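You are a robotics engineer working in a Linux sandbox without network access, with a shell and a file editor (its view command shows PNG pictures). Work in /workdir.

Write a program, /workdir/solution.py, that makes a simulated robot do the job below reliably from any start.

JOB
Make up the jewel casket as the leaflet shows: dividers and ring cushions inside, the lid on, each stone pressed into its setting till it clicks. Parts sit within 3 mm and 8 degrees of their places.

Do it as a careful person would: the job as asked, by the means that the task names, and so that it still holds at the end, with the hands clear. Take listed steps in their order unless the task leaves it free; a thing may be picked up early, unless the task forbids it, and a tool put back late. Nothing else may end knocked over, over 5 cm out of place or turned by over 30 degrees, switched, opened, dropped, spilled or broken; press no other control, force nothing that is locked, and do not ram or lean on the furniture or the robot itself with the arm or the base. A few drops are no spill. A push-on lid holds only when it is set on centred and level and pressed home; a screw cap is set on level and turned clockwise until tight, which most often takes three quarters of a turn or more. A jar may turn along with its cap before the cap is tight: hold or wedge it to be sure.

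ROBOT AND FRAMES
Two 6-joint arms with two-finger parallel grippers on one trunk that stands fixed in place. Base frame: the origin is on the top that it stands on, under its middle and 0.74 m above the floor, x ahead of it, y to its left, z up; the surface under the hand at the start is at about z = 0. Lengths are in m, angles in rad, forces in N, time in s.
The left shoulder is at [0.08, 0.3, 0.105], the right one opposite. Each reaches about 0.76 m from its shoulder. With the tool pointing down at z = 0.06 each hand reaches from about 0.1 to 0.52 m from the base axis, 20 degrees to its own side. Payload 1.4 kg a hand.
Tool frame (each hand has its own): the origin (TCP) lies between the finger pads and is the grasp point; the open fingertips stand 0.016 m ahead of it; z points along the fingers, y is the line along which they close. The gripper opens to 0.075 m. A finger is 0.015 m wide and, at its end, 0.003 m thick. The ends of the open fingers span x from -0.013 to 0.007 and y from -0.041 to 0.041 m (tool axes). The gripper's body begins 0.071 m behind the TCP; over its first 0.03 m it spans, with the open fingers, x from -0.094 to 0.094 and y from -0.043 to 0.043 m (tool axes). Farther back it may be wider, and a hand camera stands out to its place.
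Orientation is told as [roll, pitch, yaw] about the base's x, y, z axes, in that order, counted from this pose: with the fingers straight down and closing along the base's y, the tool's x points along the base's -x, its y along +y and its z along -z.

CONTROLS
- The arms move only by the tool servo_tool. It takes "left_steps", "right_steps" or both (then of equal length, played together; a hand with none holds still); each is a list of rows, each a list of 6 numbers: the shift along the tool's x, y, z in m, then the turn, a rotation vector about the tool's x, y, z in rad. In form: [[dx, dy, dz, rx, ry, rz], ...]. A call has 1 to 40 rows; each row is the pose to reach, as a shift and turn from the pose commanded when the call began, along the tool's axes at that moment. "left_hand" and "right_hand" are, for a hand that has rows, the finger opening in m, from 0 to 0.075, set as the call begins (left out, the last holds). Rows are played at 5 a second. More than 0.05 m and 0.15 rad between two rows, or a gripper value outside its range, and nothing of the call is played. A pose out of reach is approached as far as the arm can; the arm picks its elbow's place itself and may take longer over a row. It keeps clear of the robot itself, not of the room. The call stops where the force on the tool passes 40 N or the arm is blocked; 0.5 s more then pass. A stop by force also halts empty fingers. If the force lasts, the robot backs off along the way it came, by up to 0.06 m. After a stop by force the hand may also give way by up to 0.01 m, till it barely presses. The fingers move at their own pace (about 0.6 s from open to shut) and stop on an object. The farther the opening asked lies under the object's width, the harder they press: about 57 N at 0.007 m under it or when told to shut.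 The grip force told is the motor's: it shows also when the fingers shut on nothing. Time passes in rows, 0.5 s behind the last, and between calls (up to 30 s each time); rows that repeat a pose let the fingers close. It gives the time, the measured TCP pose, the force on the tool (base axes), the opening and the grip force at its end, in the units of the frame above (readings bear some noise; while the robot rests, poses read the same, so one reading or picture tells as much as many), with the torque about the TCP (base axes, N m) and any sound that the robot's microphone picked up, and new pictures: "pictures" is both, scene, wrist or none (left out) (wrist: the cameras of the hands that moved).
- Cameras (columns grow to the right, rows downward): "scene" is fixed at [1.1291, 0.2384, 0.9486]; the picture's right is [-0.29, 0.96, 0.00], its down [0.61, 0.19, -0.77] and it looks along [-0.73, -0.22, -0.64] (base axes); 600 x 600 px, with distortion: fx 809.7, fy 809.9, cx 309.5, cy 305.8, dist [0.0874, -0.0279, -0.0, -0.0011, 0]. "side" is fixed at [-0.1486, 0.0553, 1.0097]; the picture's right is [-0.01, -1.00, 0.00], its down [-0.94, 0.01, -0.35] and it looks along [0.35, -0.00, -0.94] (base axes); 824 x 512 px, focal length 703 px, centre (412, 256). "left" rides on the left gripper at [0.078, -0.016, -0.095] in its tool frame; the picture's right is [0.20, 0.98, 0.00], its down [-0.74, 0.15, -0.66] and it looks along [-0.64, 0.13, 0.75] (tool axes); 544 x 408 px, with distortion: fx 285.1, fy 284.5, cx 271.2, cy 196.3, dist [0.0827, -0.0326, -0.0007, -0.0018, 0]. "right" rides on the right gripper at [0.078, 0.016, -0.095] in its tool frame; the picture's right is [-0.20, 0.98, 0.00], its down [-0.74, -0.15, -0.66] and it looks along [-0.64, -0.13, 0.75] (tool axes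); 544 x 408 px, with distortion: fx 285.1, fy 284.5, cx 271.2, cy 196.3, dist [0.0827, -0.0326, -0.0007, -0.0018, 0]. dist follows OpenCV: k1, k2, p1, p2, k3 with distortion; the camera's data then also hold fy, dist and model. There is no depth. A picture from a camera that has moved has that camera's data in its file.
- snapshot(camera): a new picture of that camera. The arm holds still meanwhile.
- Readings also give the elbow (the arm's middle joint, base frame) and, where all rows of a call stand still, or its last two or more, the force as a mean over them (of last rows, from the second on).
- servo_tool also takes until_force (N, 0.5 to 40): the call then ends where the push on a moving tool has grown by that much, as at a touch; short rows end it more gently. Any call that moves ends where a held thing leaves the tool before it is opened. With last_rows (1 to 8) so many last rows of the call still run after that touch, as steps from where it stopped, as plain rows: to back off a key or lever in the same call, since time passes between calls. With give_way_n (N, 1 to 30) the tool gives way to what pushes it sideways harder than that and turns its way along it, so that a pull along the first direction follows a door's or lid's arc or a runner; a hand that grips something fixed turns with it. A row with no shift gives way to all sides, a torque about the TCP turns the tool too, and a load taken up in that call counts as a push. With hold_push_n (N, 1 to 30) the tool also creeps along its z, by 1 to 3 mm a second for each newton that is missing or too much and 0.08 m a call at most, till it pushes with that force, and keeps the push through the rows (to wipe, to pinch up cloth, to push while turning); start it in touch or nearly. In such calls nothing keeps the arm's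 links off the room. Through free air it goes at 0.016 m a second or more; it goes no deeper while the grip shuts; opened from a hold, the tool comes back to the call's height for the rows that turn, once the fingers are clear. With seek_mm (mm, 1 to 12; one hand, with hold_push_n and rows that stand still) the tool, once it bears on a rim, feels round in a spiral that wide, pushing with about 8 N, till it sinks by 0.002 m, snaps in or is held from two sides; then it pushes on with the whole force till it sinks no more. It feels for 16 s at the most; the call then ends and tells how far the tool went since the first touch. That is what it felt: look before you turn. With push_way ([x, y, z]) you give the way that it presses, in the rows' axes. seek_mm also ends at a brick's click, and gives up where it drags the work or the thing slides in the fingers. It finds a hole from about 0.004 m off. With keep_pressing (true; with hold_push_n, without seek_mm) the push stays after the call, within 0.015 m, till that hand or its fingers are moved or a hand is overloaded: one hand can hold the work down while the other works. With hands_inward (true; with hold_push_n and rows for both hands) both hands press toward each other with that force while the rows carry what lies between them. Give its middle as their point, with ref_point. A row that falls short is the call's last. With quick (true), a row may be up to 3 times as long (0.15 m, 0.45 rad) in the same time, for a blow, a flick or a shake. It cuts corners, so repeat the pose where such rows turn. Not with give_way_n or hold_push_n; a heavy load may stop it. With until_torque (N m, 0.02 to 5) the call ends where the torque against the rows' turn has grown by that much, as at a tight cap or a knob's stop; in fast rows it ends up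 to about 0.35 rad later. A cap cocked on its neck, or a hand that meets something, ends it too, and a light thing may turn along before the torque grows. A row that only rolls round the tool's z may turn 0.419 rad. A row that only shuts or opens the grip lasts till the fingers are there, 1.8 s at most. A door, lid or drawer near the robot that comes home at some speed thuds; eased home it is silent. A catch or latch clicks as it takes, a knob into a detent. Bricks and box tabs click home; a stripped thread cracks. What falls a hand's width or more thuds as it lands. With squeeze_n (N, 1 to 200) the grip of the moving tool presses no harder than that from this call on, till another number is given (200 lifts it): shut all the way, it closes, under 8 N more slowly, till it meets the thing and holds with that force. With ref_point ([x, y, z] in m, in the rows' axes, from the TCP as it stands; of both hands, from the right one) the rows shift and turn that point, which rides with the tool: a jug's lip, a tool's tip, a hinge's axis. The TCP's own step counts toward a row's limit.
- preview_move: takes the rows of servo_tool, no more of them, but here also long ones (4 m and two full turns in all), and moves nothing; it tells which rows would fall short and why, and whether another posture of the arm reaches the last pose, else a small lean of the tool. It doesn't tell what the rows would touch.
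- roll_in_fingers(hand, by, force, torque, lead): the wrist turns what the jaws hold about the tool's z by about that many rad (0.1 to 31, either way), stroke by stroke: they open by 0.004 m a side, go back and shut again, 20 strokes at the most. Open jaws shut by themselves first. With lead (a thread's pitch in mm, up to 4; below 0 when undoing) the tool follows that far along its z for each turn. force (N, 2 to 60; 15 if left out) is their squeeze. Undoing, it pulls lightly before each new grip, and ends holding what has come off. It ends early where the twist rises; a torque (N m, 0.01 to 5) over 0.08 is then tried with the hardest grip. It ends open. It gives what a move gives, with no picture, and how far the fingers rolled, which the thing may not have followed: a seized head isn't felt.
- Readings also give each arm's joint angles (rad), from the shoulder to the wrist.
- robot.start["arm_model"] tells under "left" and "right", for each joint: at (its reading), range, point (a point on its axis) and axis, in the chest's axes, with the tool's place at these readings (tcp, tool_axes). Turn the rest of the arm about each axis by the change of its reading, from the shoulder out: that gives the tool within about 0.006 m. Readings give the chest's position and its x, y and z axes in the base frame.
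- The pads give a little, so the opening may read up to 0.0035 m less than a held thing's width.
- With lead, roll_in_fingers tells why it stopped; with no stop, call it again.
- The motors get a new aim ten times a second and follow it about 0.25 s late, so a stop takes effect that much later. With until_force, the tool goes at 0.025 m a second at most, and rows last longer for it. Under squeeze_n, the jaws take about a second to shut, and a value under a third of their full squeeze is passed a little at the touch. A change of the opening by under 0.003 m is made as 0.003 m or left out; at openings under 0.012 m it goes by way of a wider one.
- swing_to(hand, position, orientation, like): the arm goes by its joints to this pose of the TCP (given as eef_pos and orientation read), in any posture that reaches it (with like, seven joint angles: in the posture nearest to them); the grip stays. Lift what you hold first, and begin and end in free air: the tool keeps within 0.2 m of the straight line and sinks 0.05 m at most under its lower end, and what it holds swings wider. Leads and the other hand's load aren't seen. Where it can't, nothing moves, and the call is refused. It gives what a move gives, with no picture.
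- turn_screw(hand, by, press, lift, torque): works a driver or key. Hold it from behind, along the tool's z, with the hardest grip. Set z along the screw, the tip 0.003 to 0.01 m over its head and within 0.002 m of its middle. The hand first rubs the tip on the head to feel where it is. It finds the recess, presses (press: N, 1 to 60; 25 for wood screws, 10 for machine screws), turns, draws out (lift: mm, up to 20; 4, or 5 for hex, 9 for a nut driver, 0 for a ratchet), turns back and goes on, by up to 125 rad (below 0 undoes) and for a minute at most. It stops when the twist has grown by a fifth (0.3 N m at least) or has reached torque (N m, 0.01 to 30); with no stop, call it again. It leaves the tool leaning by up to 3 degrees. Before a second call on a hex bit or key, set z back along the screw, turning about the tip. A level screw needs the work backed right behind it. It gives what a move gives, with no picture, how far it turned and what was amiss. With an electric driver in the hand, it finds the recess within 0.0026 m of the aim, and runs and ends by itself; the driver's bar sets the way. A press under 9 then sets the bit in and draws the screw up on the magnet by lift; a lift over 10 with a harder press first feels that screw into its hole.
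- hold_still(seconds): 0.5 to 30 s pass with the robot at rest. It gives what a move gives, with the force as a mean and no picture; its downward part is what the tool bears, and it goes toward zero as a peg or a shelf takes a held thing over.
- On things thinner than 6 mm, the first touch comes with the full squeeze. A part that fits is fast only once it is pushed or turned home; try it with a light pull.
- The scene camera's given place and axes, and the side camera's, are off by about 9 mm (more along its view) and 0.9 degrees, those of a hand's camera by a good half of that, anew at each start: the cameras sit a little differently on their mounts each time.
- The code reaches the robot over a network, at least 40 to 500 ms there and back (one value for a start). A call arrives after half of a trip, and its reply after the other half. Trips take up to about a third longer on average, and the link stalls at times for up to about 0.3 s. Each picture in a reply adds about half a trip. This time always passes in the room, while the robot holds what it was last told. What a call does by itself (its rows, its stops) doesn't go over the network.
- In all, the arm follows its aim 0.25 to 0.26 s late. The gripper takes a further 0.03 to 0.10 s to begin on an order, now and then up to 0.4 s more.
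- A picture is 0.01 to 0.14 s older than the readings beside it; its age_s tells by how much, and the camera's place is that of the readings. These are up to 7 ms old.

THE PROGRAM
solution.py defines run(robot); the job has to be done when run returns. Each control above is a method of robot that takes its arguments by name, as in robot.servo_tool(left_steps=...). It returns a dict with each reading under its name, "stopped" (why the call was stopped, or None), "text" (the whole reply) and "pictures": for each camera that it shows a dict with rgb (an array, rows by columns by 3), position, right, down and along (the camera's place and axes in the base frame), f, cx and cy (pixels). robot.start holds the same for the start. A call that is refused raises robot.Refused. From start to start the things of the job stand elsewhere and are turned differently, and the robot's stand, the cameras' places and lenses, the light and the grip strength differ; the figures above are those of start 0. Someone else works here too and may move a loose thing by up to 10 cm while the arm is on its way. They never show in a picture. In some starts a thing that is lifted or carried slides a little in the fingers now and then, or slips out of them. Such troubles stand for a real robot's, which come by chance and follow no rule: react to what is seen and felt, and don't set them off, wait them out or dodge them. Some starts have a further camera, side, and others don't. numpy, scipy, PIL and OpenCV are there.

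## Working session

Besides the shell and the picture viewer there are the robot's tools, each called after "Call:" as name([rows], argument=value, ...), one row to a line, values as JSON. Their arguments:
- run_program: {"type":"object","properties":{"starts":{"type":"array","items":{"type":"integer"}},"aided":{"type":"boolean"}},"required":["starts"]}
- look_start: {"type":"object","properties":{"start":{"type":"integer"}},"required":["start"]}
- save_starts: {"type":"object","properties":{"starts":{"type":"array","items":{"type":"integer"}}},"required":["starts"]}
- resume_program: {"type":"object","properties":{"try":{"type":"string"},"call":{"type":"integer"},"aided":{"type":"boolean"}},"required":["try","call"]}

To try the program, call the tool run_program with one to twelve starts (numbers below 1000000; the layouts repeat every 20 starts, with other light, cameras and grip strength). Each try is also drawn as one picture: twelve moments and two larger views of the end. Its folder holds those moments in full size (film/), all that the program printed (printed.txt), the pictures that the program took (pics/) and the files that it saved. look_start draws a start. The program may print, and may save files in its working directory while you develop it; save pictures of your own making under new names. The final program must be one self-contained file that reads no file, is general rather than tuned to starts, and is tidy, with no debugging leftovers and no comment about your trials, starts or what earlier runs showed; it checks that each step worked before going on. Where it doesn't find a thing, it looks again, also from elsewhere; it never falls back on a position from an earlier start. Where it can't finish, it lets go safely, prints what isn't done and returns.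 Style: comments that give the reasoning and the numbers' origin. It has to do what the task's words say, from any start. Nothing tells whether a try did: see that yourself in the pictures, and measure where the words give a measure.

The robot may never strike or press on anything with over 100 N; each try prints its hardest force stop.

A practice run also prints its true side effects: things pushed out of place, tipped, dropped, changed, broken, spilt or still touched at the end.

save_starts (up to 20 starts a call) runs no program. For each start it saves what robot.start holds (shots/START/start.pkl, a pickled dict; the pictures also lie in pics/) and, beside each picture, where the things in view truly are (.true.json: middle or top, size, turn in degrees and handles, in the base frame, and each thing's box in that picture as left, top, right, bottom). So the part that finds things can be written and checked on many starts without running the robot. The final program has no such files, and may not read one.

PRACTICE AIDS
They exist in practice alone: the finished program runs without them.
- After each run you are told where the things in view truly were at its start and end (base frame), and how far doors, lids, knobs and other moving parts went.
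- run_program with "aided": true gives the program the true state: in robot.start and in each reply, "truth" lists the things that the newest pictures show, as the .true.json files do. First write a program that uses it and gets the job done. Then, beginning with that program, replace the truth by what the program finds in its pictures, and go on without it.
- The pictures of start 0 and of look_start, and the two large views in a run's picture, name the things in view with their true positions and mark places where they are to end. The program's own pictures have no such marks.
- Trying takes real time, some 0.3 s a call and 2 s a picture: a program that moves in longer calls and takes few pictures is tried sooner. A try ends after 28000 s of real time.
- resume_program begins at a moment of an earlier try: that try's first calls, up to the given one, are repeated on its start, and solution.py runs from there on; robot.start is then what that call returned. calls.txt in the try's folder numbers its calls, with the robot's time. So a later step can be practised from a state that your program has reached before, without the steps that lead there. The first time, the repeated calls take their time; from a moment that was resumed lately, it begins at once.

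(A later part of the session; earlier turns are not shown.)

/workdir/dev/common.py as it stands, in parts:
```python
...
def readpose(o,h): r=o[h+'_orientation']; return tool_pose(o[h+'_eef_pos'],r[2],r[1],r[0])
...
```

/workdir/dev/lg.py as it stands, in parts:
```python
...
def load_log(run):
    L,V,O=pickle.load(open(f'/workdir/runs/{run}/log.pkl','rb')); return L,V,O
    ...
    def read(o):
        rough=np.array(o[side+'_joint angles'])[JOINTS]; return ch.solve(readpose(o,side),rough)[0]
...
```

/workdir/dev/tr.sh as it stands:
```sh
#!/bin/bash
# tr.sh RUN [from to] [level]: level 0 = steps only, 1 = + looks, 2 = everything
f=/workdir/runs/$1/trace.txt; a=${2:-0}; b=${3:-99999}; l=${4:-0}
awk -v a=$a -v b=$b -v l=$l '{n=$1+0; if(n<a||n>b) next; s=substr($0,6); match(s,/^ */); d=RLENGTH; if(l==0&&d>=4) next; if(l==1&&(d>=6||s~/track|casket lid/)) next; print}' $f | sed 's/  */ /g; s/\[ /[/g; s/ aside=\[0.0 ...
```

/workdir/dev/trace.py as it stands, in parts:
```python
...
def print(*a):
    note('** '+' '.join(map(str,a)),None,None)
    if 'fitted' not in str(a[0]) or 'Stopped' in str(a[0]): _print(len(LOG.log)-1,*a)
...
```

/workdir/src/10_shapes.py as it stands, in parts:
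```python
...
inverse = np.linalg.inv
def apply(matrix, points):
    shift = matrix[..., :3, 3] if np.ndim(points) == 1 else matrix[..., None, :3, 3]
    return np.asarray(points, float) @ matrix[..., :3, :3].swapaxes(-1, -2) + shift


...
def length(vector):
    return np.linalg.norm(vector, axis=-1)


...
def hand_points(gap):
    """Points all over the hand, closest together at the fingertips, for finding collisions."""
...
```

```bash
cd /workdir && cat dev/pics.py | head -30; python3 dev/pics.py 023_start125 3 1 - 306 328 350 358 363 370 2>&1 | tail -2; grep -n "touch" runs/02[0-3]*/trace.txt | grep "across=1.0\|across=0.[0-4]" | sed 's/.*excess=//' | sort -n | tr '\n' ' '
```

```text
from lg import *
# pics.py RUN cols scale crop(x0,y0,x1,y1|-) idx...   (believed parts drawn when env O=1)
L,V,O=load_log(sys.argv[1]);ims=[];s=float(sys.argv[3]);c=(0,0,544,408) if sys.argv[4]=='-' else eval(sys.argv[4])
for i in map(int,sys.argv[5:]):
    v=view_of(L,V,i); items=[]
    if os.environ.get('O') and i in V: items=[([Solid(KINDS[n].corners,'')],p) for n,p,h,se in V[i]['parts']]
    ims.append(overlay(v,items,s,c,text=i))
mont(ims,'/workdir/tmp/m.png',int(sys.argv[2]))
    ^^^^^^
ValueError: not enough values to unpack (expected 1, got 0)
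-2.8 -2.6 -2.6 -2.6 -2.4 -2.2 -2.2 -2.2 -2.0 -2.0 -2.0 -1.9 -1.8 -1.8 -1.7 -1.7 -1.7 -1.6 -1.6 -1.6 -1.3 -1.2 -1.2 -0.8 -0.8 -0.5 -0.5 -0.3 -0.1 runs/020_start10/trace.txt:363: 400   touch l d[-0.1 -0.0 -1.6] r[-0.0  0.2  0.0] at[-24   0  50] across=1.0 runs/020_start10/trace.txt:418: 459   touch l d[-0.0  0.1 -1.9] r[ 0.1  0.0 -0.0] at[17  0 50] across=1.0 runs/020_start11/trace.txt:333: 353   touch r d[ 0.1 -0.0 -1.7] r[ 0.0  0.0 -0.1] at[17  0 50] across=1.0 runs/020_start11/trace.txt:395: 420   touch r d[-0.1  0.1 -0.2] r[ 0.2 -0.2 -0.0] at[-21   0  50] across=1.0 runs/020_start7/trace.txt:330: 355   touch r d[-0.1 -0.1 -1.7] r[ 0.0 -0.1 -0.1] at[18  0 50] across=1.0 runs/020_start7/trace.txt:438: 475   touch r d[ 0.3  0.2 -1.1] r[-0.0 -0.3  0.0] at[-20   0  49] across=1.0 runs/020_start9/trace.txt:312: 332   touch l d[ 0.0 -0.5 -1.5] r[-0.0  0.0  0.1] at[18  0 50] across=1.0 runs/020_start9/trace.txt:375: 396   touch l d[-0.1  0.1 -1.6] r[-0.1 -0.1  0.0] at[-21   0  49] across=1.0 0.6 1.3 1.7 7.0 
```

```bash
cd /workdir && python3 - <<'E'
import sys; sys.path.insert(0,'/workdir/dev')
from lg import *
L,V,O=load_log('023_start125'); print([i for i in V if 300<i<380])
E
python3 dev/pics.py 023_start125 3 1 - 306 329 350 358 363 370 2>&1 | tail -2
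```

```text
[303, 306, 329, 350, 358, 363, 370, 375]
```

View /workdir/tmp/m.png

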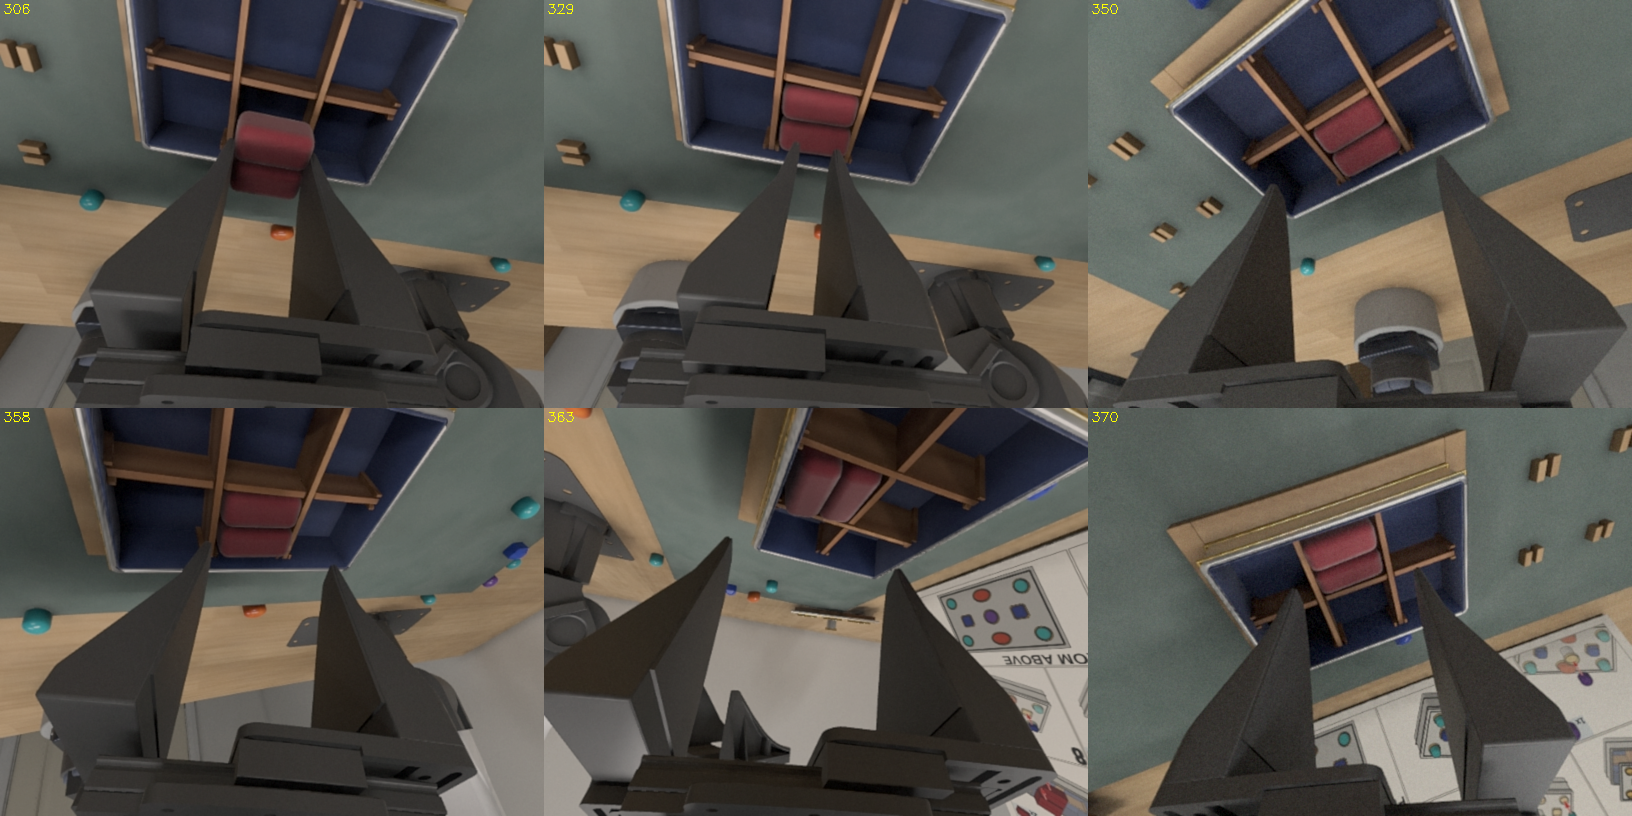

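```bash
cd /workdir && cat > dev/slips.py <<'E'
import sys,glob,re; sys.path.insert(0,'/workdir/dev')
from lg import *
for pat in sys.argv[1:]:
  for f in sorted(glob.glob(f'/workdir/runs/{pat}*/trace.txt')):
    T=open(f).read().splitlines()
    if not any('slipped' in l for l in T): continue
    L,V,O=load_log(f.split('/')[3]); n=0
    for l in T:
        if l[5:].startswith('  closed'): c=int(l.split()[0]); n+=1; side=l.split()[2]
        if 'slipped' in l:
            i=int(l.split()[0]); s={'l':'left','r':'right'}[side]; p=lambda j:np.round((np.array(L[j][2][s+'_eef_pos'])-O)*1e3).astype(int)
            print(f.split('/')[3],l[5:28],'grasp#',n,'t',L[i][2]['time_s'],'since closed %.1f'%(L[i][2]['time_s']-L[c][2]['time_s']),'calls',i-c,'from',p(c),'at',p(i),L[i][2].get('heard'),L[i][0])
E
python3 dev/slips.py 013 022 023; f() { bash dev/tr.sh $1 $2 $3 1 | grep -v "gap want\|track\|mount\|in hand\|casket lid" | cut -c1-150; echo; }; f 023_start42 672 712; f 023_start47 385 402; f 023_start48 300 345
```

```text
013_start1 ** lid: it slipped out  grasp# 6 t 515.0 since closed 3.2 calls 3 from [  61 -175   45] at [  62 -175   63] None servo_tool
013_start2 ** lid: it slipped out  grasp# 7 t 617.3 since closed 5.3 calls 4 from [  63 -179   46] at [  63 -180  126] None servo_tool
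022_start55 ** carnelian: it slippe grasp# 13 t 1103.0 since closed 11.1 calls 6 from [  47 -340   24] at [  13 -240   66] None servo_tool
022_start57 ** cushion: it slipped  grasp# 5 t 547.3 since closed 6.2 calls 4 from [-91 324  33] at [-90 324 116] None servo_tool
023_start42 ** turquoise: it slippe grasp# 11 t 951.0 since closed 5.5 calls 4 from [-162 -180   21] at [-164 -182   59] None servo_tool
023_start44 ** lapis: it slipped ou grasp# 17 t 1104.7 since closed 14.1 calls 10 from [  17 -268   31] at [ -28 -140   43] None servo_tool
023_start47 ** turquoise: it slippe grasp# 12 t 1033.7 since closed 7.3 calls 5 from [ -23 -214   35] at [   9 -106  119] thud servo_tool
 678 closed r d[0.3 -0.0 -0.4] r[0.3 -0.0 0.3] at[-163 -177 17] gap=12.5 width=14.0
 680 hold est[-167.8 -178.0 7.0] y-169 t90 true[-169 -178 7] y-80 t90 slid=[-1.1 0.0 0.9 -0.0 -0.4 0.0] gap=12.5
 681 set down r d[-180.3 108.5 5.5] r[-39.1 55.7 -43.8] at[-164 -177 35] tilt=24 on_mat=True
 682 ** turquoise: it slipped out of the fingers
 683 !! stopped=stopped in row 1 (right hand): the held thing left the tool; the commanded pose is now the measured one heard=None
 683 ** turquoise: the right arm was stopped in row 1 (right hand): the held thing left the tool; the commanded pose is now the measured one
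 688 take kind=turquoise at=[-176.5 -179.8 19.0]
 688 pick r d[18.0 8.4 51.9] r[-2.8 22.7 -0.0] at[-158 -171 114] est[-176.5 -179.8 19.0] y-169 t0 true[-169 -178 7] y-80 t90 score=3.95 lean=0 gap=30.
 692 lost kind=turquoise at=[-176.5 -179.8 19.0]
 692 new kind=turquoise at=[-130.3 -187.4 19.0]
 692 ** turquoise: it is no longer where it was
 695 take kind=turquoise at=[-130.3 -187.4 19.0]
 695 pick r d[-37.1 22.7 51.3] r[23.1 25.1 5.1] at[-167 -165 113] est[-130.3 -187.4 19.0] y0 t0 true[-136 -173 7] y-166 t0 score=3.92 lean=0 gap=30.0
 700 lost kind=turquoise at=[-130.3 -187.4 19.0]
 700 new kind=turquoise at=[-135.7 -172.6 7.0]
 700 ** turquoise: it is no longer where it was
 703 take kind=turquoise at=[-135.7 -172.6 7.0]
 703 pick r d[10.1 -14.4 62.8] r[0.3 -15.9 -0.3] at[-130 -187 113] est[-135.7 -172.6 7.0] y0 t0 true[-136 -173 7] y-166 t0 score=3.32 lean=18 gap=30.0
 707 locate kind=turquoise planes=[35] cost=9 margin=13 tilt=0
 707 pick r d[-0.0 -0.8 -3.5] r[28.9 31.9 -72.8] at[-137 -173 47] est[-135.5 -172.3 7.1] y56 t0 true[-136 -173 7] y-166 t0 score=3.14 lean=6 gap=30.0
 712 locate kind=turquoise planes=[35, 36] cost=43 margin=40 tilt=0
 712 pick r d[1.2 2.3 2.5] r[0.1 -0.0 0.2] at[-137 -170 53] est[-136.8 -172.1 7.1] y56 t0 true[-136 -173 7] y-166 t0 score=3.42 lean=6 gap=30.0

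 388 closed l d[-0.1 0.9 -1.6] r[0.2 -0.1 -0.0] at[96 330 23] gap=34.2 width=39.0
 390 hold est[98.8 334.2 10.0] y153 t0 true[99 336 10] y152 t0 slid=[-1.9 0.2 1.8 -7.3 13.1 -5.7] gap=34.2
 391 put l d[121.4 329.2 -15.3] r[0.4 0.1 62.5] at[96 329 41] seat=0
 396 hold est[-22.7 0.5 82.9] y90 t3 true[-23 1 83] y89 t4 slid=[-1.3 0.2 -0.0 28.0 -5.8 20.8] gap=34.2
 399 hold est[-20.3 -0.5 76.3] y90 t2 true[-20 -1 77] y89 t2 slid=[0.8 0.2 -0.1 -2.0 9.4 -2.3] gap=34.2
 399 ** cushion: the left arm cannot reach that far
 401 set down l d[50.4 -204.1 81.9] r[-3.3 6.2 159.4] at[-25 -2 117] tilt=0 on_mat=True

 303 wider share=0.26 wider=0.26
 303 lost kind=cushion at=[37.8 297.9 21.8]
 303 locate kind=cushion planes=[36] cost=331 margin=39 tilt=49
 303 locate kind=cushion planes=[36] cost=331 margin=39 tilt=49
 303 pick l d[-0.2 1.3 -6.6] r[29.8 -20.4 -67.8] at[-33 297 61] est[-32.6 295.2 21.8] y0 t0 true[-32 295 22] y31 t0 score=3.83 lean=0 gap=55.0
 308 wider share=0.27 wider=0.28
 308 locate kind=cushion planes=[36] cost=340 margin=41 tilt=52
 308 locate kind=cushion planes=[36] cost=340 margin=41 tilt=52
 308 pick l d[1.4 -2.0 -3.3] r[29.8 -21.1 -68.1] at[-31 293 64] est[-32.6 295.2 21.8] y0 t0 true[-32 295 22] y31 t0 score=3.83 lean=0 gap=55.0
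 313 wider share=0.26 wider=0.26
 313 locate kind=cushion planes=[35] cost=332 margin=24 tilt=53
 313 locate kind=cushion planes=[35] cost=332 margin=24 tilt=53
 313 pick l d[1.2 1.1 -2.6] r[29.7 -21.0 -67.7] at[-31 296 65] est[-32.6 295.2 21.8] y0 t0 true[-32 295 22] y31 t0 score=3.83 lean=0 gap=55.0
 318 wider share=0.28 wider=0.28
 318 locate kind=cushion planes=[36] cost=339 margin=39 tilt=51
 318 locate kind=cushion planes=[36] cost=339 margin=39 tilt=51
 318 pick l d[-0.2 -0.1 -3.8] r[29.9 -20.6 -67.9] at[-33 295 64] est[-32.6 295.2 21.8] y0 t0 true[-32 295 22] y31 t0 score=3.83 lean=0 gap=55.0
 323 wider share=0.29 wider=0.28
 323 locate kind=cushion planes=[36] cost=337 margin=41 tilt=52
 323 locate kind=cushion planes=[36] cost=337 margin=41 tilt=52
 323 pick l d[0.5 0.6 -3.2] r[29.9 -20.9 -67.6] at[-32 296 64] est[-32.6 295.2 21.8] y0 t0 true[-32 295 22] y31 t0 score=3.83 lean=0 gap=55.0
 328 wider share=0.27 wider=0.28
 328 locate kind=cushion planes=[36] cost=339 margin=30 tilt=51
 328 locate kind=cushion planes=[36] cost=339 margin=30 tilt=51
 328 pick l d[0.5 0.1 -2.1] r[29.7 -20.9 -68.0] at[-32 295 65] est[-32.6 295.2 21.8] y0 t0 true[-32 295 22] y31 t0 score=3.83 lean=0 gap=55.0
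 333 wider share=0.27 wider=0.26
 333 locate kind=cushion planes=[36] cost=338 margin=40 tilt=50
 333 locate kind=cushion planes=[36] cost=338 margin=40 tilt=50
 333 pick l d[-0.4 0.2 -4.5] r[29.4 -20.5 -67.8] at[-33 295 63] est[-32.6 295.2 21.8] y0 t0 true[-32 295 22] y31 t0 score=3.83 lean=0 gap=55.0
 338 wider share=0.28 wider=0.26
 338 locate kind=cushion planes=[36] cost=338 margin=28 tilt=53
 338 locate kind=cushion planes=[36] cost=338 margin=28 tilt=53
 338 pick l d[1.6 0.1 -2.3] r[29.7 -21.0 -67.9] at[-31 295 65] est[-32.6 295.2 21.8] y0 t0 true[-32 295 22] y31 t0 score=3.83 lean=0 gap=55.0
 343 wider share=0.27 wider=0.29
 343 locate kind=cushion planes=[35] cost=335 margin=27 tilt=53
 343 locate kind=cushion planes=[35] cost=335 margin=27 tilt=53
 343 ** cushion: no sure grip was found
```

```bash
cd /workdir && bash dev/tr.sh 023_start48 270 304 2 | grep -v "gap want\|lower\|in hand" | cut -c1-150; bash dev/tr.sh 023_start48 343 372 2 | grep -v "gap want\|lower\|in hand" | cut -c1-150; O=1 python3 dev/pics.py 023_start48 2 1 - 298 303
```

```text
 277 in l d[0.5 0.2 0.1] r[-0.1 -0.2 0.0] at[11 -22 38]
 284 track l d[0.5 0.4 -0.3] r[0.0 0.1 0.2] at[11 -22 81] n=218 share=0.99
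 284 casket lid=False n=216 share=0.56 at=[-0.5 -0.5 0.5 -0.0 -0.0 0.2]
 296 touch l d[0.3 0.0 -1.2] r[0.0 -0.1 0.0] at[12 -21 52] across=0.86 excess=-1.2
 298 ** short divider: fitted
 298 take kind=cushion at=[-32.6 295.2 21.8]
 298 pick l d[44.1 -316.1 12.1] r[0.1 0.2 -29.5] at[12 -21 80] est[-32.6 295.2 21.8] y0 t0 true[-32 295 22] y31 t0 score=3.89 lean=0 gap=55.0
 303 wider share=0.26 wider=0.26
 303 track l d[0.0 0.0 0.0] r[-0.0 0.0 0.0] at[-33 297 61] n=23 share=0.26
 303 casket lid=False n=0 share=0.0 at=[-0.5 -0.5 0.0 0.0 0.0 0.2]
 303 lost kind=cushion at=[37.8 297.9 21.8]
 303 locate kind=cushion planes=[36] cost=331 margin=39 tilt=49
 303 locate kind=cushion planes=[36] cost=331 margin=39 tilt=49
 303 pick l d[-0.2 1.3 -6.6] r[29.8 -20.4 -67.8] at[-33 297 61] est[-32.6 295.2 21.8] y0 t0 true[-32 295 22] y31 t0 score=3.83 lean=0 gap=55.0
 343 wider share=0.27 wider=0.29
 343 track l d[0.0 0.0 0.0] r[0.0 -0.0 0.0] at[-31 295 65] n=23 share=0.27
 343 casket lid=False n=0 share=0.0 at=[-0.5 -0.5 0.0 0.0 0.0 0.2]
 343 locate kind=cushion planes=[35] cost=335 margin=27 tilt=53
 343 locate kind=cushion planes=[35] cost=335 margin=27 tilt=53
 343 ** cushion: no sure grip was found
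 349 track l d[0.1 0.2 0.0] r[0.0 -0.0 0.0] at[-62 301 161] n=45 share=0.68
 349 new kind=cushion at=[37.5 297.6 21.8]
 352 track l d[-0.0 0.3 -0.1] r[0.1 0.0 0.1] at[-59 201 161] n=70 share=0.78
 355 track l d[0.1 0.1 0.0] r[0.0 -0.0 0.1] at[18 299 160] n=50 share=0.71
 358 track l d[-0.2 -0.3 0.3] r[-0.0 -0.0 -0.0] at[-127 100 160] n=174 share=0.98
 361 wider share=0.0 wider=0.0
 361 track l d[0.0 0.0 0.0] r[0.0 0.0 -0.0] at[-61 402 163] n=0 share=0.0
 361 take kind=cushion at=[37.7 297.6 21.8]
 361 pick l d[-98.3 104.5 95.4] r[0.1 -0.2 13.2] at[-61 402 163] est[37.7 297.6 21.8] y0 t0 true[38 298 22] y93 t0 score=3.92 lean=0 gap=55.0
 365 wider share=0.56 wider=0.56
 365 track l d[0.4 -0.6 0.2] r[-0.1 -0.1 -0.1] at[38 298 64] n=46 share=0.56
 365 casket lid=False n=0 share=0.0 at=[-0.5 -0.5 0.0 0.0 0.0 0.2]
 365 locate kind=cushion planes=[36] cost=6 margin=32 tilt=0
 365 pick l d[0.1 0.1 -4.3] r[6.9 -33.9 15.4] at[38 298 64] est[37.6 297.8 22.1] y94 t0 true[38 298 22] y93 t0 score=3.87 lean=0 gap=55.0
 370 mount side=left share=0.86 at=[65.3 -14.7 -88.8]
 370 track l d[-0.0 -0.5 -0.1] r[-0.1 0.0 0.0] at[39 298 71] n=50 share=0.72
 370 locate kind=cushion planes=[36, 36] cost=13 margin=32 tilt=0
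 370 pick l d[1.1 0.7 3.1] r[0.0 0.0 0.2] at[39 298 71] est[37.4 297.5 22.0] y94 t0 true[38 298 22] y93 t0 score=3.95 lean=0 gap=55.0Traceback (most recent call last):
  File "/workdir/dev/pics.py", line 5, in <module>
    v=view_of(L,V,i); items=[]
  File "/workdir/dev/lg.py", line 19, in view_of
    (h,p),=L[i][2]['pictures'].items(); p=dict(p,rgb=rgb(p)); d=V.get(i)
    ^^^^^^
ValueError: not enough values to unpack (expected 1, got 0)
```

```bash
cd /workdir && O=1 python3 dev/pics.py 023_start48 2 1 - 303 349; cat src/25_blobs.py
```

```text
# ---------------------------------------------------------------- stones and cushions in pictures

# For each colour: its typical redness and blueness once the picture is balanced on the mat, the
# mix of the two that sets it off best from both mat and table, and a loose test that also takes in
# the sides that mirror the table or are pale with sheen.
COLOURS = {
    'turquoise': ((-0.8, 0.0), (-1, 0), lambda red, blue: (red < -0.25) & (blue < 0.25)),
    'lapis': ((-0.25, 0.75), (-1, 3), lambda red, blue: blue > 0.08 + np.maximum(-red, 0) / 2),
    'amethyst': ((0.38, 0.6), (2, 3), lambda red, blue: (blue > 0.08) & (red > 0)),
    'carnelian': ((0.76, -0.62), (5, -4), lambda red, blue: (red > 0.6) & (blue < -0.2)),
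    'cushion': ((0.7, 0.05), (1, 1),
                lambda red, blue: (red + blue > 0.17) & (red > 0.12) & (np.abs(blue + 0.06) < 0.32)),
}


def chroma(rgb):
    return np.stack([redness(rgb), blueness(rgb)], -1)


def colour_cue(mix):
    return lambda c: chroma(c) @ unit(np.array(mix)), 0.08, lambda inner, outer: True


CUES.update({name: colour_cue(mix) for name, (_, mix, _) in COLOURS.items()})


class Blob:
    """A patch of one colour, kept as the planes through the eye that touch it all round.
    The convex thing behind the patch touches each of these planes too."""

    WAYS = oval(1, 1, 36)

    def __init__(self, view, colour, pixels, vivid):
        self.view, self.eye = view, view.eye
        self.vivid = vivid  # whether its colour leaves no doubt; glare can bleach it
        self.fill = len(pixels) / (cv2.contourArea(cv2.convexHull(pixels.astype(np.int32))) + 1)
        # The outermost pixels in each direction are moved onto the exact edge.
        lead = pixels @ self.WAYS.T
        weight = np.exp(2 * (lead - lead.max(0)))
        rim = weight.T @ pixels / weight.sum(0)[:, None]
        rim += self.WAYS * (lead.max(0) - (rim * self.WAYS).sum(1))[:, None]
        offset, found = find_edges(view, colour, rim, self.WAYS, 2.5)
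        rim += self.WAYS * np.where(found, offset, 0)[:, None]
        rays = view.rays(rim)
        self.ray = unit(rays.mean(0))
        self.radius = length(rays - self.ray).mean()  # as an angle
        normals = unit(np.cross(rays, view.rays(rim + self.WAYS[:, ::-1] * (1, -1))))
        normals *= np.sign(((rays - self.ray) * normals).sum(1, keepdims=True))
        clear = found & view.shows(rim[:, None] + oval(1.5, 1.5, 4), 2).all(1)
        self.rays, self.normals = rays[clear], normals[clear]

    def before(self, obstacles, middle):
        """The blob without the planes where its patch ends at something that stands before it."""
        points = self.eye + self.rays * length(middle - self.eye)
        clear = np.ones(len(points), bool)
        for obstacle in obstacles:
            if obstacle.top > middle[2]:
                clear &= ~obstacle.hides(points, self.eye, 1.5 * MM)
        other = copy.copy(self)
        other.rays, other.normals = self.rays[clear], self.normals[clear]
        return other

    def at_height(self, height):
        return self.eye + self.ray * (height - self.eye[2]) / self.ray[2]

    def miss(self, point):
        """How far the patch's middle lies beside a point."""
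        return length(np.cross(point - self.eye, self.ray))

    @property
    def whole(self):
        return len(self.normals) / len(self.WAYS)


def find_blobs(view, colour):
    if colour in view.blobs:
        return view.blobs[colour]
    typical, _, test = COLOURS[colour]
    tints = chroma(cv2.GaussianBlur(view.rgb, (0, 0), 0.7))
    mask = (test(tints[..., 0], tints[..., 1]) & (view.blocked == 0)).astype(np.uint8)
    square = np.ones((3, 3), np.uint8)
    mask = cv2.morphologyEx(mask, cv2.MORPH_OPEN, square)
    count, labels = cv2.connectedComponents(cv2.dilate(mask, square))  # bridges the cushion's slit
    labels *= mask
    blobs = view.blobs[colour] = []
    for label in np.flatnonzero(np.bincount(labels.ravel(), minlength=count)[1:] >= 30) + 1:
        pixels = np.argwhere(labels == label)
        vivid = length(np.median(tints[tuple(pixels.T)], axis=0) - typical) < 0.38
        blobs.append(Blob(view, colour, pixels[:, ::-1].astype(float), vivid))
    return blobs


def crossing(blobs, near):
    """The point that best lies behind the middles of all blobs; along a single one, near decides."""
    across = np.array([np.eye(3) - np.outer(blob.ray, blob.ray) for blob in blobs])
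    pull = sum(part @ (blob.eye - near) for part, blob in zip(across, blobs))
    return near + np.linalg.solve(across.sum(0) + 0.01 * np.eye(3), pull)


def fit_blobs(corners, blobs, guesses, covariance, floors=None):
    """Moves a convex shape from each guess until it touches the planes of some blobs.

    Each guess also counts as a measurement, with the covariance of a shift of the shape's middle
    and of a turn about it, both along the bench's axes.
    Each patch may be swollen or shrunk by blur, and each view but the last, which is the one that
    the arm steers by, shifted by about 0.7 mm. Given the heights of some floors, the shape's
    lowest corner is drawn to the nearest one.
    Gives the poses and their costs (robust sums of squared errors, in standard deviations).
    """
    normals = np.vstack([blob.normals for blob in blobs])
    eyes = np.vstack([np.tile(blob.eye, (len(blob.normals), 1)) for blob in blobs])
    owner = np.repeat(np.eye(len(blobs)), [len(blob.normals) for blob in blobs], axis=0)
    pixel = np.linalg.norm(guesses[0][:3, 3] - eyes, axis=1) / 285
    nuisance = np.hstack([owner[:, :-1] * column[:, None] * 0.7 * MM for column in normals.T]
                         + [owner * pixel[:, None] / 3])
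    # Glossy rims mirror what is behind them, so patches come out small: by half a pixel on top,
    # and by more, and less evenly, on the underside.
    under = np.clip(0.3 - 2 * normals[:, 2], 0, 1)
    noise = (0.5 + 0.7 * under) * pixel
    heights = (normals * eyes).sum(1) + (0.5 + 0.6 * under) * pixel
    if floors is not None:  # one more plane, which no view's errors affect
        normals, noise, heights = np.vstack([normals, -UP]), np.r_[noise, 0.4 * MM], np.r_[heights, 0]
        nuisance = np.vstack([nuisance, np.zeros(nuisance.shape[1])])
    prior = np.eye(6 + nuisance.shape[1])
    prior[:6, :6] = np.linalg.inv(covariance)
    guesses = np.array(guesses)
    state, middle = np.zeros((len(guesses), len(prior))), corners.mean(0)
    for width in (8, 6, 4, 3, 2, 2, 2, 2, 2):
        places = pose(turn=state[:, 3:6]) @ guesses
        middles = apply(guesses, middle) + state[:, :3]
        places[:, :3, 3] += middles - apply(places, middle)
        arms = (corners - middle) @ places[:, :3, :3].swapaxes(1, 2)
        lead = normals @ arms.swapaxes(1, 2)
        # A softened maximum, so that the touching point glides along faces and does not jump.
        touch = np.exp((lead - lead.max(2, keepdims=True)) / (0.15 * MM))
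        touch = touch @ arms / touch.sum(2, keepdims=True)
        error = lead.max(2) + middles @ normals.T - heights + state[:, 6:] @ nuisance.T
        if floors is not None:
            gaps = error[:, -1:] + floors
            error[:, -1] = np.take_along_axis(gaps, np.abs(gaps).argmin(1)[:, None], 1)[:, 0]
        slope = np.concatenate([np.broadcast_to(normals, touch.shape), np.cross(touch, normals),
                                np.broadcast_to(nuisance, (len(state), *nuisance.shape))], 2)
        ratio = (error / noise / width) ** 2
        costs = width ** 2 * np.log1p(ratio).sum(1) + ((state @ prior) * state).sum(1)
        pull = (slope / (noise ** 2 * (1 + ratio))[..., None]).transpose(0, 2, 1)
        state -= np.linalg.solve(pull @ slope + prior,
                                 pull @ error[..., None] + (state @ prior)[..., None])[..., 0]
    return places, costs
```

View /workdir/tmp/m.png

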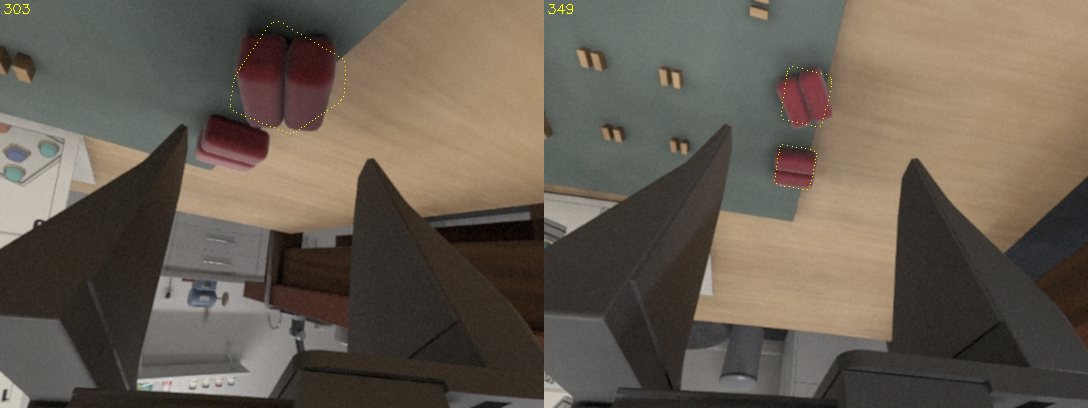

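```bash
cd /workdir && for x in "023_start44 879" "023_start46 693" "023_start46 730" "023_start47 811"; do set -- $x; bash dev/tr.sh $1 $(($2-16)) $2 2 | grep "pick\|lower" | tail -8 | cut -c1-160; bash dev/tr.sh $1 $(($2+1)) $(($2+45)) 0 | grep "closed\|  *hold" | head -2 | cut -c1-150; echo; done
```

```text
 871 pick r d[1.0 -0.4 -0.7] r[0.2 -0.1 -1.3] at[34 -348 46] est[32.4 -338.3 6.9] y-154 t180 true[33 -339 7] y5 t180 score=-1.4 lean=138 gap=30.0
 873 lower r d[0.1 0.1 10.8] r[-0.0 -0.2 -0.3] F[-0.2 -0.2 0.1] sunk=1.9
 874 lower r d[-1.6 -0.0 6.5] r[0.1 0.4 0.3] F[-0.7 1.7 0.6] sunk=4.3
 875 lower r d[0.2 0.3 5.5] r[-0.0 0.3 0.3] F[-1.6 0.1 0.1] sunk=1.0
 876 lower r d[0.1 -0.1 5.3] r[-0.2 -0.0 0.3] F[0.6 -1.6 3.4] sunk=0.2
 877 lower r d[0.4 -0.1 5.3] r[-0.1 -0.0 -0.0] F[0.1 0.4 3.8] sunk=-0.0
 878 lower r d[0.6 0.0 5.0] r[-0.2 -0.0 0.0] F[0.0 -0.3 3.7] sunk=0.2
 879 lower r d[0.5 -0.0 5.0] r[-0.2 -0.1 -0.1] F[0.8 0.6 4.4] sunk=0.1
 903 closed r d[0.1 0.1 0.4] r[0.0 0.1 -0.1] at[25 -339 18] gap=12.7 width=14.0
 905 hold est[32.7 -338.5 7.0] y172 t180 true[33 -339 7] y4 t180 slid=[-0.6 -0.1 0.2 0.1 2.2 -0.1] gap=12.7

 685 pick r d[0.5 0.3 0.5] r[1.1 -3.4 1.1] at[-143 -94 50] est[-137.9 -92.4 8.0] y-75 t81 true[-137 -93 7] y-61 t90 score=-1.52 lean=55 gap=38.0
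 687 lower r d[0.5 0.5 8.7] r[0.0 -0.0 -0.0] F[0.1 -0.1 0.9] sunk=1.9
 688 lower r d[0.2 -0.5 5.2] r[-0.1 0.0 0.0] F[0.1 0.3 -0.2] sunk=3.5
 689 lower r d[0.8 0.7 3.2] r[0.0 -0.0 -0.0] F[-1.0 -0.5 0.5] sunk=2.0
 690 lower r d[0.4 0.6 2.9] r[0.1 -0.1 0.0] F[-0.3 0.3 3.0] sunk=0.3
 691 lower r d[0.4 0.5 2.8] r[0.4 -0.2 0.0] F[0.4 0.0 3.0] sunk=0.1
 692 lower r d[0.4 0.3 2.7] r[0.4 -0.2 0.1] F[-0.7 -0.5 5.5] sunk=0.1
 693 lower r d[0.5 0.3 2.6] r[0.1 -0.2 0.0] F[-0.7 -0.9 4.7] sunk=0.1

 722 pick l d[1.7 1.6 1.6] r[0.2 -1.3 0.2] at[-143 -94 50] est[-137.5 -93.1 7.2] y-68 t88 true[-137 -93 7] y-61 t90 score=-1.53 lean=55 gap=38.0
 724 lower l d[-0.9 1.2 6.9] r[0.5 -0.0 -0.2] F[0.2 -0.9 -0.4] sunk=4.5
 725 lower l d[-1.0 -0.3 4.2] r[-0.0 0.2 -0.3] F[-0.2 -2.2 0.9] sunk=2.8
 726 lower l d[-0.2 -0.3 2.3] r[-0.4 0.2 -0.0] F[0.3 -2.4 1.9] sunk=1.9
 727 lower l d[-0.5 0.2 2.0] r[-0.2 0.2 0.3] F[0.3 2.6 0.8] sunk=0.3
 728 lower l d[-0.3 0.0 1.9] r[-0.3 0.1 0.3] F[0.0 0.5 0.8] sunk=0.0
 729 lower l d[-0.2 -0.2 2.0] r[0.1 0.2 -0.1] F[-0.6 -2.5 2.3] sunk=-0.1
 730 lower l d[-0.3 -0.3 1.8] r[0.1 0.2 -0.1] F[-0.4 0.9 2.9] sunk=0.1

 803 pick r d[1.7 -0.1 -0.2] r[-0.4 0.2 -0.6] at[-36 -233 59] est[-41.8 -240.7 19.0] y-121 t90 true[-42 -241 19] y150 t90 score=0.1 lean=48 gap=30.0
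 805 lower r d[0.3 0.1 8.8] r[-0.1 -0.2 0.3] F[0.8 -0.8 0.5] sunk=2.8
 806 lower r d[0.4 0.0 7.2] r[0.0 -0.0 0.2] F[0.4 -0.6 0.2] sunk=1.6
 807 lower r d[0.4 0.2 5.4] r[0.1 -0.0 0.1] F[1.1 0.5 2.4] sunk=1.8
 808 lower r d[0.4 0.0 5.3] r[0.0 0.1 0.1] F[-0.4 0.1 4.2] sunk=0.1
 809 lower r d[0.3 -0.0 5.3] r[0.0 0.1 0.1] F[0.1 0.5 4.5] sunk=0.0
 810 lower r d[0.5 0.4 5.2] r[0.1 0.2 0.0] F[-1.2 -0.7 6.4] sunk=0.2
 811 lower r d[0.2 0.0 5.2] r[0.1 0.1 0.1] F[0.5 1.1 6.8] sunk=-0.1
 843 closed r d[-0.8 0.3 -0.8] r[0.1 0.2 -0.0] at[-39 -235 30] gap=12.6 width=14.0
 845 hold est[-42.2 -240.1 18.9] y-123 t90 true[-43 -241 19] y146 t91 slid=[0.5 -0.1 0.9 0.2 6.1 0.3] gap=12.6
```

```bash
cd /workdir && grep -n "def hand_points" -A22 src/*.py | cut -d- -f3- ; grep -n "HAND_CAMERA =\|HAND_FACE =" -B2 -A3 src/*.py | cut -d- -f3-; cat > dev/blocked.py <<'E'
import sys,glob,re; sys.path.insert(0,'/workdir/dev')
from lg import *
np.set_printoptions(suppress=True,linewidth=200,precision=1,floatmode='fixed')
R=[]
for pat in sys.argv[1:]:
  for f in sorted(glob.glob(f'/workdir/runs/{pat}*/trace.txt')):
    L,V,O=load_log(f.split('/')[3])
    for l in open(f):
        t=l[5:]; i=int(l.split()[0]) if l.split()[0].isdigit() else 0
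        if t.startswith('take'): kind=l.split('kind=')[1].split(' at')[0]
        if t.startswith('  closed') or 'came down' in t:
            j=max(k for k in V if k<i); side=V[j]['side']; jj=i-2 if 'closed' in t else i
            T=V[j]['tool']@inverse(readpose(L[j-1][2],side))@readpose(L[i][2],side)
            up=T[2,:3]; pitch=np.degrees(np.arctan2(up[0],-up[2])); roll=np.degrees(np.arcsin(up[1]))
            if abs(pitch)>22 or 'came' in t: R.append((pitch,'%s:%d %s %s pitch %.0f roll %.0f at %s'%(f.split('/')[3][1:],i,'HIT' if 'came' in t else 'ok ',kind[:5],pitch,roll,np.round(T[:3,3]*1e3).astype(int))))
for r in sorted(R): print(r[1])
E
python3 dev/blocked.py 020 021 022 023
```

```text
src/10_shapes.py:193:def hand_points(gap):
    """Points all over the hand, closest together at the fingertips, for finding collisions."""
    rings = np.array([[(x, y, z) for x, y in ring] for z, ring in FINGER_SECTIONS]) * MM
    rings[0, :, 2] = FINGERTIP
    points = []
    for level in (0, 0.15, 0.3, 0.5, 0.75, 1, 1.2, 1.45, 1.7, 2, 2.5, 3):
        k = min(int(level), 2)
        ring = rings[k] + (rings[k + 1] - rings[k]) * (level - k)
        points += [ring[:2] + (ring[2:] - ring[:2]) * share for share in np.linspace(0, 1, 5)]
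    finger = np.vstack(points) + (0, gap / 2, 0)
    return np.vstack([finger, finger * (1, -1, 1), HAND_BODY])


class Obstacle:
    """An upright prism with half sizes (a, b) between two heights; round if b is None."""

    def __init__(self, place, a, b, bottom, top):
        self.into = inverse(place @ pose((0, 0, (bottom + top) / 2)))
        self.half, self.radius = ((0, 0), a) if b is None else ((a, b), 0)
        self.half_height = (top - bottom) / 2
        self.top = apply(place, (0, 0, top))[2]

    def distance(self, points):
    list(itertools.product(np.linspace(-94, 12, 8), np.linspace(-43, 43, 7), (-71, -105)))
    + list(itertools.product(np.linspace(-90, 0, 4), (-45, 0, 45), (-140, -180, -220)))) * MM
src/10_shapes.py:179:HAND_CAMERA = np.array(  # its housing and stalk, as counted from the lens
    list(itertools.product((0, 17, 35), (-18, 0, 18), (0, -19, -38)))
    + list(itertools.product((-25, -50), (-18, 18), (-15, -35)))) * MM
60, 60, -72, -66)  # the part of the gripper's body that the camera sees


def finger_solids(gap):Traceback (most recent call last):
  File "/workdir/dev/blocked.py", line 9, in <module>
    t=l[5:]; i=int(l.split()[0]) if l.split()[0].isdigit() else 0
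                                    ~~~~~~~~~^^^
IndexError: list index out of range
```

```bash
cd /workdir && sed -i 's/t=l\[5:\]; i=int(l.split()\[0\]) if l.split()\[0\].isdigit() else 0/t=l[5:]; i=int(l[:4]) if l[:4].strip().isdigit() else 0/' dev/blocked.py && python3 dev/blocked.py 020 021 022 023; sed -n 165,192p src/10_shapes.py
```

```text
23_start44:747 ok  carne pitch -42 roll 0 at [  70 -331   16]
23_start47:319 ok  cushi pitch -36 roll 1 at [-150  295   30]
20_start7:312 ok  cushi pitch -36 roll 0 at [-150  294   31]
22_start59:654 ok  turqu pitch -36 roll -0 at [  33 -218   28]
20_start10:836 ok  turqu pitch -36 roll 0 at [  13 -340   18]
23_start44:903 ok  lapis pitch -36 roll -0 at [  24 -339   18]
23_start47:695 ok  turqu pitch -36 roll 0 at [  52 -340   17]
20_start7:721 ok  turqu pitch -36 roll 0 at [  14 -377   18]
23_start40:938 ok  ameth pitch -36 roll -0 at [ 161 -274   18]
23_start46:730 HIT carne pitch -34 roll -3 at [-145  -93   20]
23_start46:799 ok  carne pitch -32 roll -4 at [-147  -91   15]
23_start43:391 ok  cushi pitch -31 roll 1 at [-45 334  28]
22_start55:300 ok  cushi pitch -31 roll -5 at [ 95 325  32]
23_start47:843 ok  turqu pitch -30 roll -0 at [ -36 -235   30]
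22_start55:365 ok  cushi pitch -29 roll 0 at [-52 335  29]
23_start46:693 HIT carne pitch -26 roll 1 at [-143  -93   23]
22_start56:802 ok  cushi pitch -25 roll -28 at [135 279  27]
22_start55:678 ok  carne pitch -22 roll 3 at [-161  -82   18]
20_start10:575 ok  turqu pitch 24 roll 0 at [-164 -171   19]
23_start42:678 ok  turqu pitch 24 roll 0 at [-163 -176   16]
23_start47:388 ok  cushi pitch 24 roll 0 at [ 96 330  23]
22_start59:815 ok  turqu pitch 26 roll 10 at [ -14 -332   19]
22_start56:762 HIT cushi pitch 26 roll 28 at [135 277  49]
23_start125:734 ok  cushi pitch 27 roll 5 at [-17 -20  51]
23_start125:872 ok  cushi pitch 29 roll 2 at [-14 -19  52]
23_start44:338 ok  cushi pitch 30 roll 5 at [-132  263   29]
23_start42:324 ok  cushi pitch 36 roll -0 at [-48 331  30]
20_start10:1316 ok  ameth pitch 38 roll 0 at [ 150 -294   17]
21_start12:821 ok  carne pitch 38 roll 7 at [  72 -327   22]
20_start10:1356 ok  ameth pitch 42 roll -0 at [  15 -265   27]
23_start44:879 HIT lapis pitch 42 roll 0 at [  32 -348   22]
23_start47:811 HIT turqu pitch 42 roll 0 at [ -35 -233   34]
22_start59:857 ok  turqu pitch 42 roll 0 at [  82 -269   29]
23_start44:946 ok  lapis pitch 42 roll -0 at [  17 -266   27]
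22_start59:787 HIT turqu pitch 42 roll 0 at [  -8 -335   24]

# The finger as three cross-sections along the tool's z. Each has the corners front inside,
# front outside, rear inside and rear outside, as (x, distance from the pad's face).
FINGER_SECTIONS = [
    (13.4, [(6.9, -0.1), (6.9, 2.9), (-4.5, -0.1), (-4.5, 0.9)]),
    (-6.6, [(7.0, 0.4), (5.3, 6.8), (-21.9, 0.15), (-21.9, 1.15)]),
    (-42.0, [(7.0, 2.8), (7.3, 18.7), (-55.7, 3.1), (-55.7, 4.1)]),
    (-66.0, [(8.0, 4.0), (8.0, 24.0), (-92.0, 4.0), (-92.0, 22.0)]),
]
FINGER_COLOUR = np.array([35.0, 32.0, 28.5])  # where the mat has the colour above
FINGERTIP = 14.5 * MM  # ahead of the TCP, found by touching the mat
HAND_BODY = np.array(  # the gripper's body, then the wrist behind it
    list(itertools.product(np.linspace(-94, 12, 8), np.linspace(-43, 43, 7), (-71, -105)))
    + list(itertools.product(np.linspace(-90, 0, 4), (-45, 0, 45), (-140, -180, -220)))) * MM
HAND_CAMERA = np.array(  # its housing and stalk, as counted from the lens
    list(itertools.product((0, 17, 35), (-18, 0, 18), (0, -19, -38)))
    + list(itertools.product((-25, -50), (-18, 18), (-15, -35)))) * MM
HAND_FACE = block(-94, 0, -60, 60, -72, -66)  # the part of the gripper's body that the camera sees


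def finger_solids(gap):
    """Both fingers in the tool frame, each as three solids from the tip back."""
    rings = [np.array([(x, y, z) for x, y in ring]) * MM + (0, gap / 2, 0)
             for z, ring in FINGER_SECTIONS]
    return [Solid(np.vstack(pair) * (1, side, 1), 'finger')
            for pair in zip(rings, rings[1:]) for side in (-1, 1)]
```

```bash
cd /workdir && cat > tmp/b2.py <<'E'
import sys,glob,re; sys.path.insert(0,'/workdir/dev')
from lg import *
np.set_printoptions(suppress=True,linewidth=200,precision=1,floatmode='fixed')
for run,i in (('023_start44',879),('023_start47',811),('022_start59',787),('023_start44',946),('022_start59',857),('020_start10',1356),('023_start46',693),('023_start46',730)):
    L,V,O=load_log(run); j=max(k for k in V if k<i); side=V[j]['side']
    T=V[j]['tool']@inverse(readpose(L[j-1][2],side))@readpose(L[i][2],side)
    gap=V[j]['gap']; H=hand_points(gap); P=apply(T,H); body=H[:,2]<-0.06
    k=np.flatnonzero(body)[P[body,2].argmin()]
    o=L[i][2]; o0=L[i-5][2]
    print(run,i,side,'gap',gap,'tip z',(P[~body,2].min()*1e3).round(1),'body low',P[k]*1e3,'tool',H[k]*1e3,'F',o[side+'_ft_force'],'M',o[side+'_moment'],'M0',o0[side+'_moment'],'q',np.round(o[side+'_joint angles'],2).tolist())
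    allT={}
    for jj in range(j+1):
        for t in L[jj][2].get('truth') or []: allT[(t['name'],tuple(np.round(t['centre'],2)))]=(jj,t)
    for (n,_),(jj,t) in allT.items():
        c=np.array(t['centre'])-O; d=length(P-c)
        if d.min()<0.016 and jj>j-200: print('    near',n,jj,c*1e3,round(d.min()*1e3,1),H[d.argmin()]*1e3)
E
python3 tmp/b2.py
```

```text
023_start44 879 right gap 0.0302 tip z 8.0 body low [  -2.4 -461.0    9.4] tool [-92.0 -37.1 -66.0] F [0.8, 0.6, 4.4] M [-0.48, 0.11, 0.05] M0 [0.0, -0.01, -0.04] q [-0.6, 0.59, 0.0, 1.8, 1.2, 0.97, 0.8]
    near square lapis stone 871 [  33.0 -339.0    7.0] 14.6 [-4.5 15.0 14.5]
023_start47 811 right gap 0.0303 tip z 19.9 body low [  54.6 -155.9   21.2] tool [-92.0 -37.2 -66.0] F [0.5, 1.1, 6.8] M [0.7, -0.23, -0.07] M0 [-0.02, 0.02, 0.01] q [-0.02, 0.46, 0.0, 1.98, 1.21, 2.22, -0.94]
    near round turquoise stone 703 [ -21.0 -215.0   51.0] 14.7 [ -6.1 -17.3 -31.4]
    near round turquoise stone 711 [ -20.0 -219.0   27.0] 9.9 [-21.9 -15.3  -6.6]
    near round turquoise stone 707 [ -20.0 -218.0   25.0] 9.9 [-21.9 -15.3  -6.6]
    near round turquoise stone 738 [ -23.0 -218.0   19.0] 13.5 [-21.9 -15.3  -6.6]
    near round turquoise stone 739 [ -22.0 -219.0   37.0] 11.9 [-10.8 -16.0 -13.7]
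    near round turquoise stone 771 [  22.0 -146.0   19.0] 14.6 [-94.0   0.0 -71.0]
    near round turquoise stone 772 [  20.0 -146.0   36.0] 4.4 [-78.9   0.0 -71.0]
    near round turquoise stone 778 [ -40.0 -241.0   27.0] 15.0 [  3.4 -15.1  11.3]
    near round turquoise stone 803 [ -42.0 -241.0   19.0] 14.0 [-1.6 15.1 14.5]
    near round turquoise stone 781 [ -40.0 -241.0   20.0] 15.0 [ -1.6 -15.1  14.5]
022_start59 787 right gap 0.0302 tip z 10.3 body low [  -3.7 -453.4   11.1] tool [-92.0 -37.1 -66.0] F [1.3, -0.5, 6.3] M [-0.62, -0.09, 0.07] M0 [0.02, 0.02, 0.0] q [-0.46, 0.41, 0.0, 2.13, 1.19, 1.09, 0.66]
    near round turquoise stone 781 [ -13.0 -327.0    7.0] 13.5 [ -4.5 -15.0  14.5]
023_start44 946 right gap 0.0304 tip z 13.2 body low [  36.2 -383.2   14.3] tool [-92.0  37.2 -66.0] F [-0.7, -0.1, 0.8] M [-0.02, 0.01, 0.0] M0 [0.01, 0.01, 0.0] q [-0.42, 0.28, 0.0, 2.23, 0.84, 0.85, 1.22]
    near square lapis stone 835 [ -14.0 -326.0    7.0] 15.2 [-55.7 -19.3 -42.0]
    near square lapis stone 905 [  33.0 -339.0    7.0] 15.9 [-55.7  19.3 -42.0]
    near square lapis stone 836 [ -15.0 -326.0   24.0] 6.9 [-55.7 -19.3 -42.0]
    near square lapis stone 837 [ -15.0 -326.0  100.0] 10.9 [  -3.1  -28.7 -105.0]
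    near square lapis stone 906 [  32.0 -339.0   23.0] 7.1 [-55.7  19.3 -42.0]
    near square lapis stone 907 [  32.0 -339.0  101.0] 4.6 [  -3.1   28.7 -105.0]
    near square lapis stone 913 [  20.0 -260.0   26.0] 13.7 [ 1.9 15.3  4.0]
    near square lapis stone 936 [  20.0 -259.0   19.0] 13.5 [-0.1 15.2 11.3]
022_start59 857 right gap 0.0302 tip z 14.9 body low [ 105.4 -385.3   16.2] tool [-92.0 -37.1 -66.0] F [0.5, -0.3, 0.6] M [-0.02, 0.0, 0.02] M0 [-0.05, 0.04, 0.0] q [-0.13, 0.64, 0.0, 1.71, 1.28, 1.0, 0.83]
    near round turquoise stone 824 [  79.0 -259.0   29.0] 12.8 [ 6.9 15.2  8.2]
    near round turquoise stone 849 [  78.0 -261.0   19.0] 14.5 [ 1.2 15.0 14.5]
020_start10 1356 right gap 0.0323 tip z 12.9 body low [  -8.8 -381.3   14.4] tool [-92.0  38.2 -66.0] F [-0.8, 1.0, 0.7] M [-0.06, 0.01, -0.01] M0 [0.0, 0.0, 0.0] q [-0.78, 0.27, 0.0, 2.24, 0.82, 0.9, 1.25]
    near round amethyst stone 1325 [  20.0 -260.0   28.0] 14.9 [ 7.0 16.3  4.0]
    near round amethyst stone 1347 [  20.0 -260.0   20.0] 14.8 [-0.1 16.1 11.3]
023_start46 693 right gap 0.0384 tip z 6.1 body low [-162.1 -147.6   77.4] tool [  8.0 -43.2 -66.0] F [-0.7, -0.9, 4.7] M [-0.05, -0.05, -0.02] M0 [-0.04, -0.06, -0.01] q [1.16, -0.26, 0.0, 2.46, 0.6, 1.87, 0.7]
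023_start46 730 left gap 0.0379 tip z 3.2 body low [-202.4  -67.5   68.2] tool [  8.0  43.0 -66.0] F [-0.4, 0.9, 2.9] M [-0.02, 0.02, 0.01] M0 [0.07, 0.04, -0.03] q [1.47, 0.62, 0.0, 1.42, 1.18, 2.14, 1.98]
```

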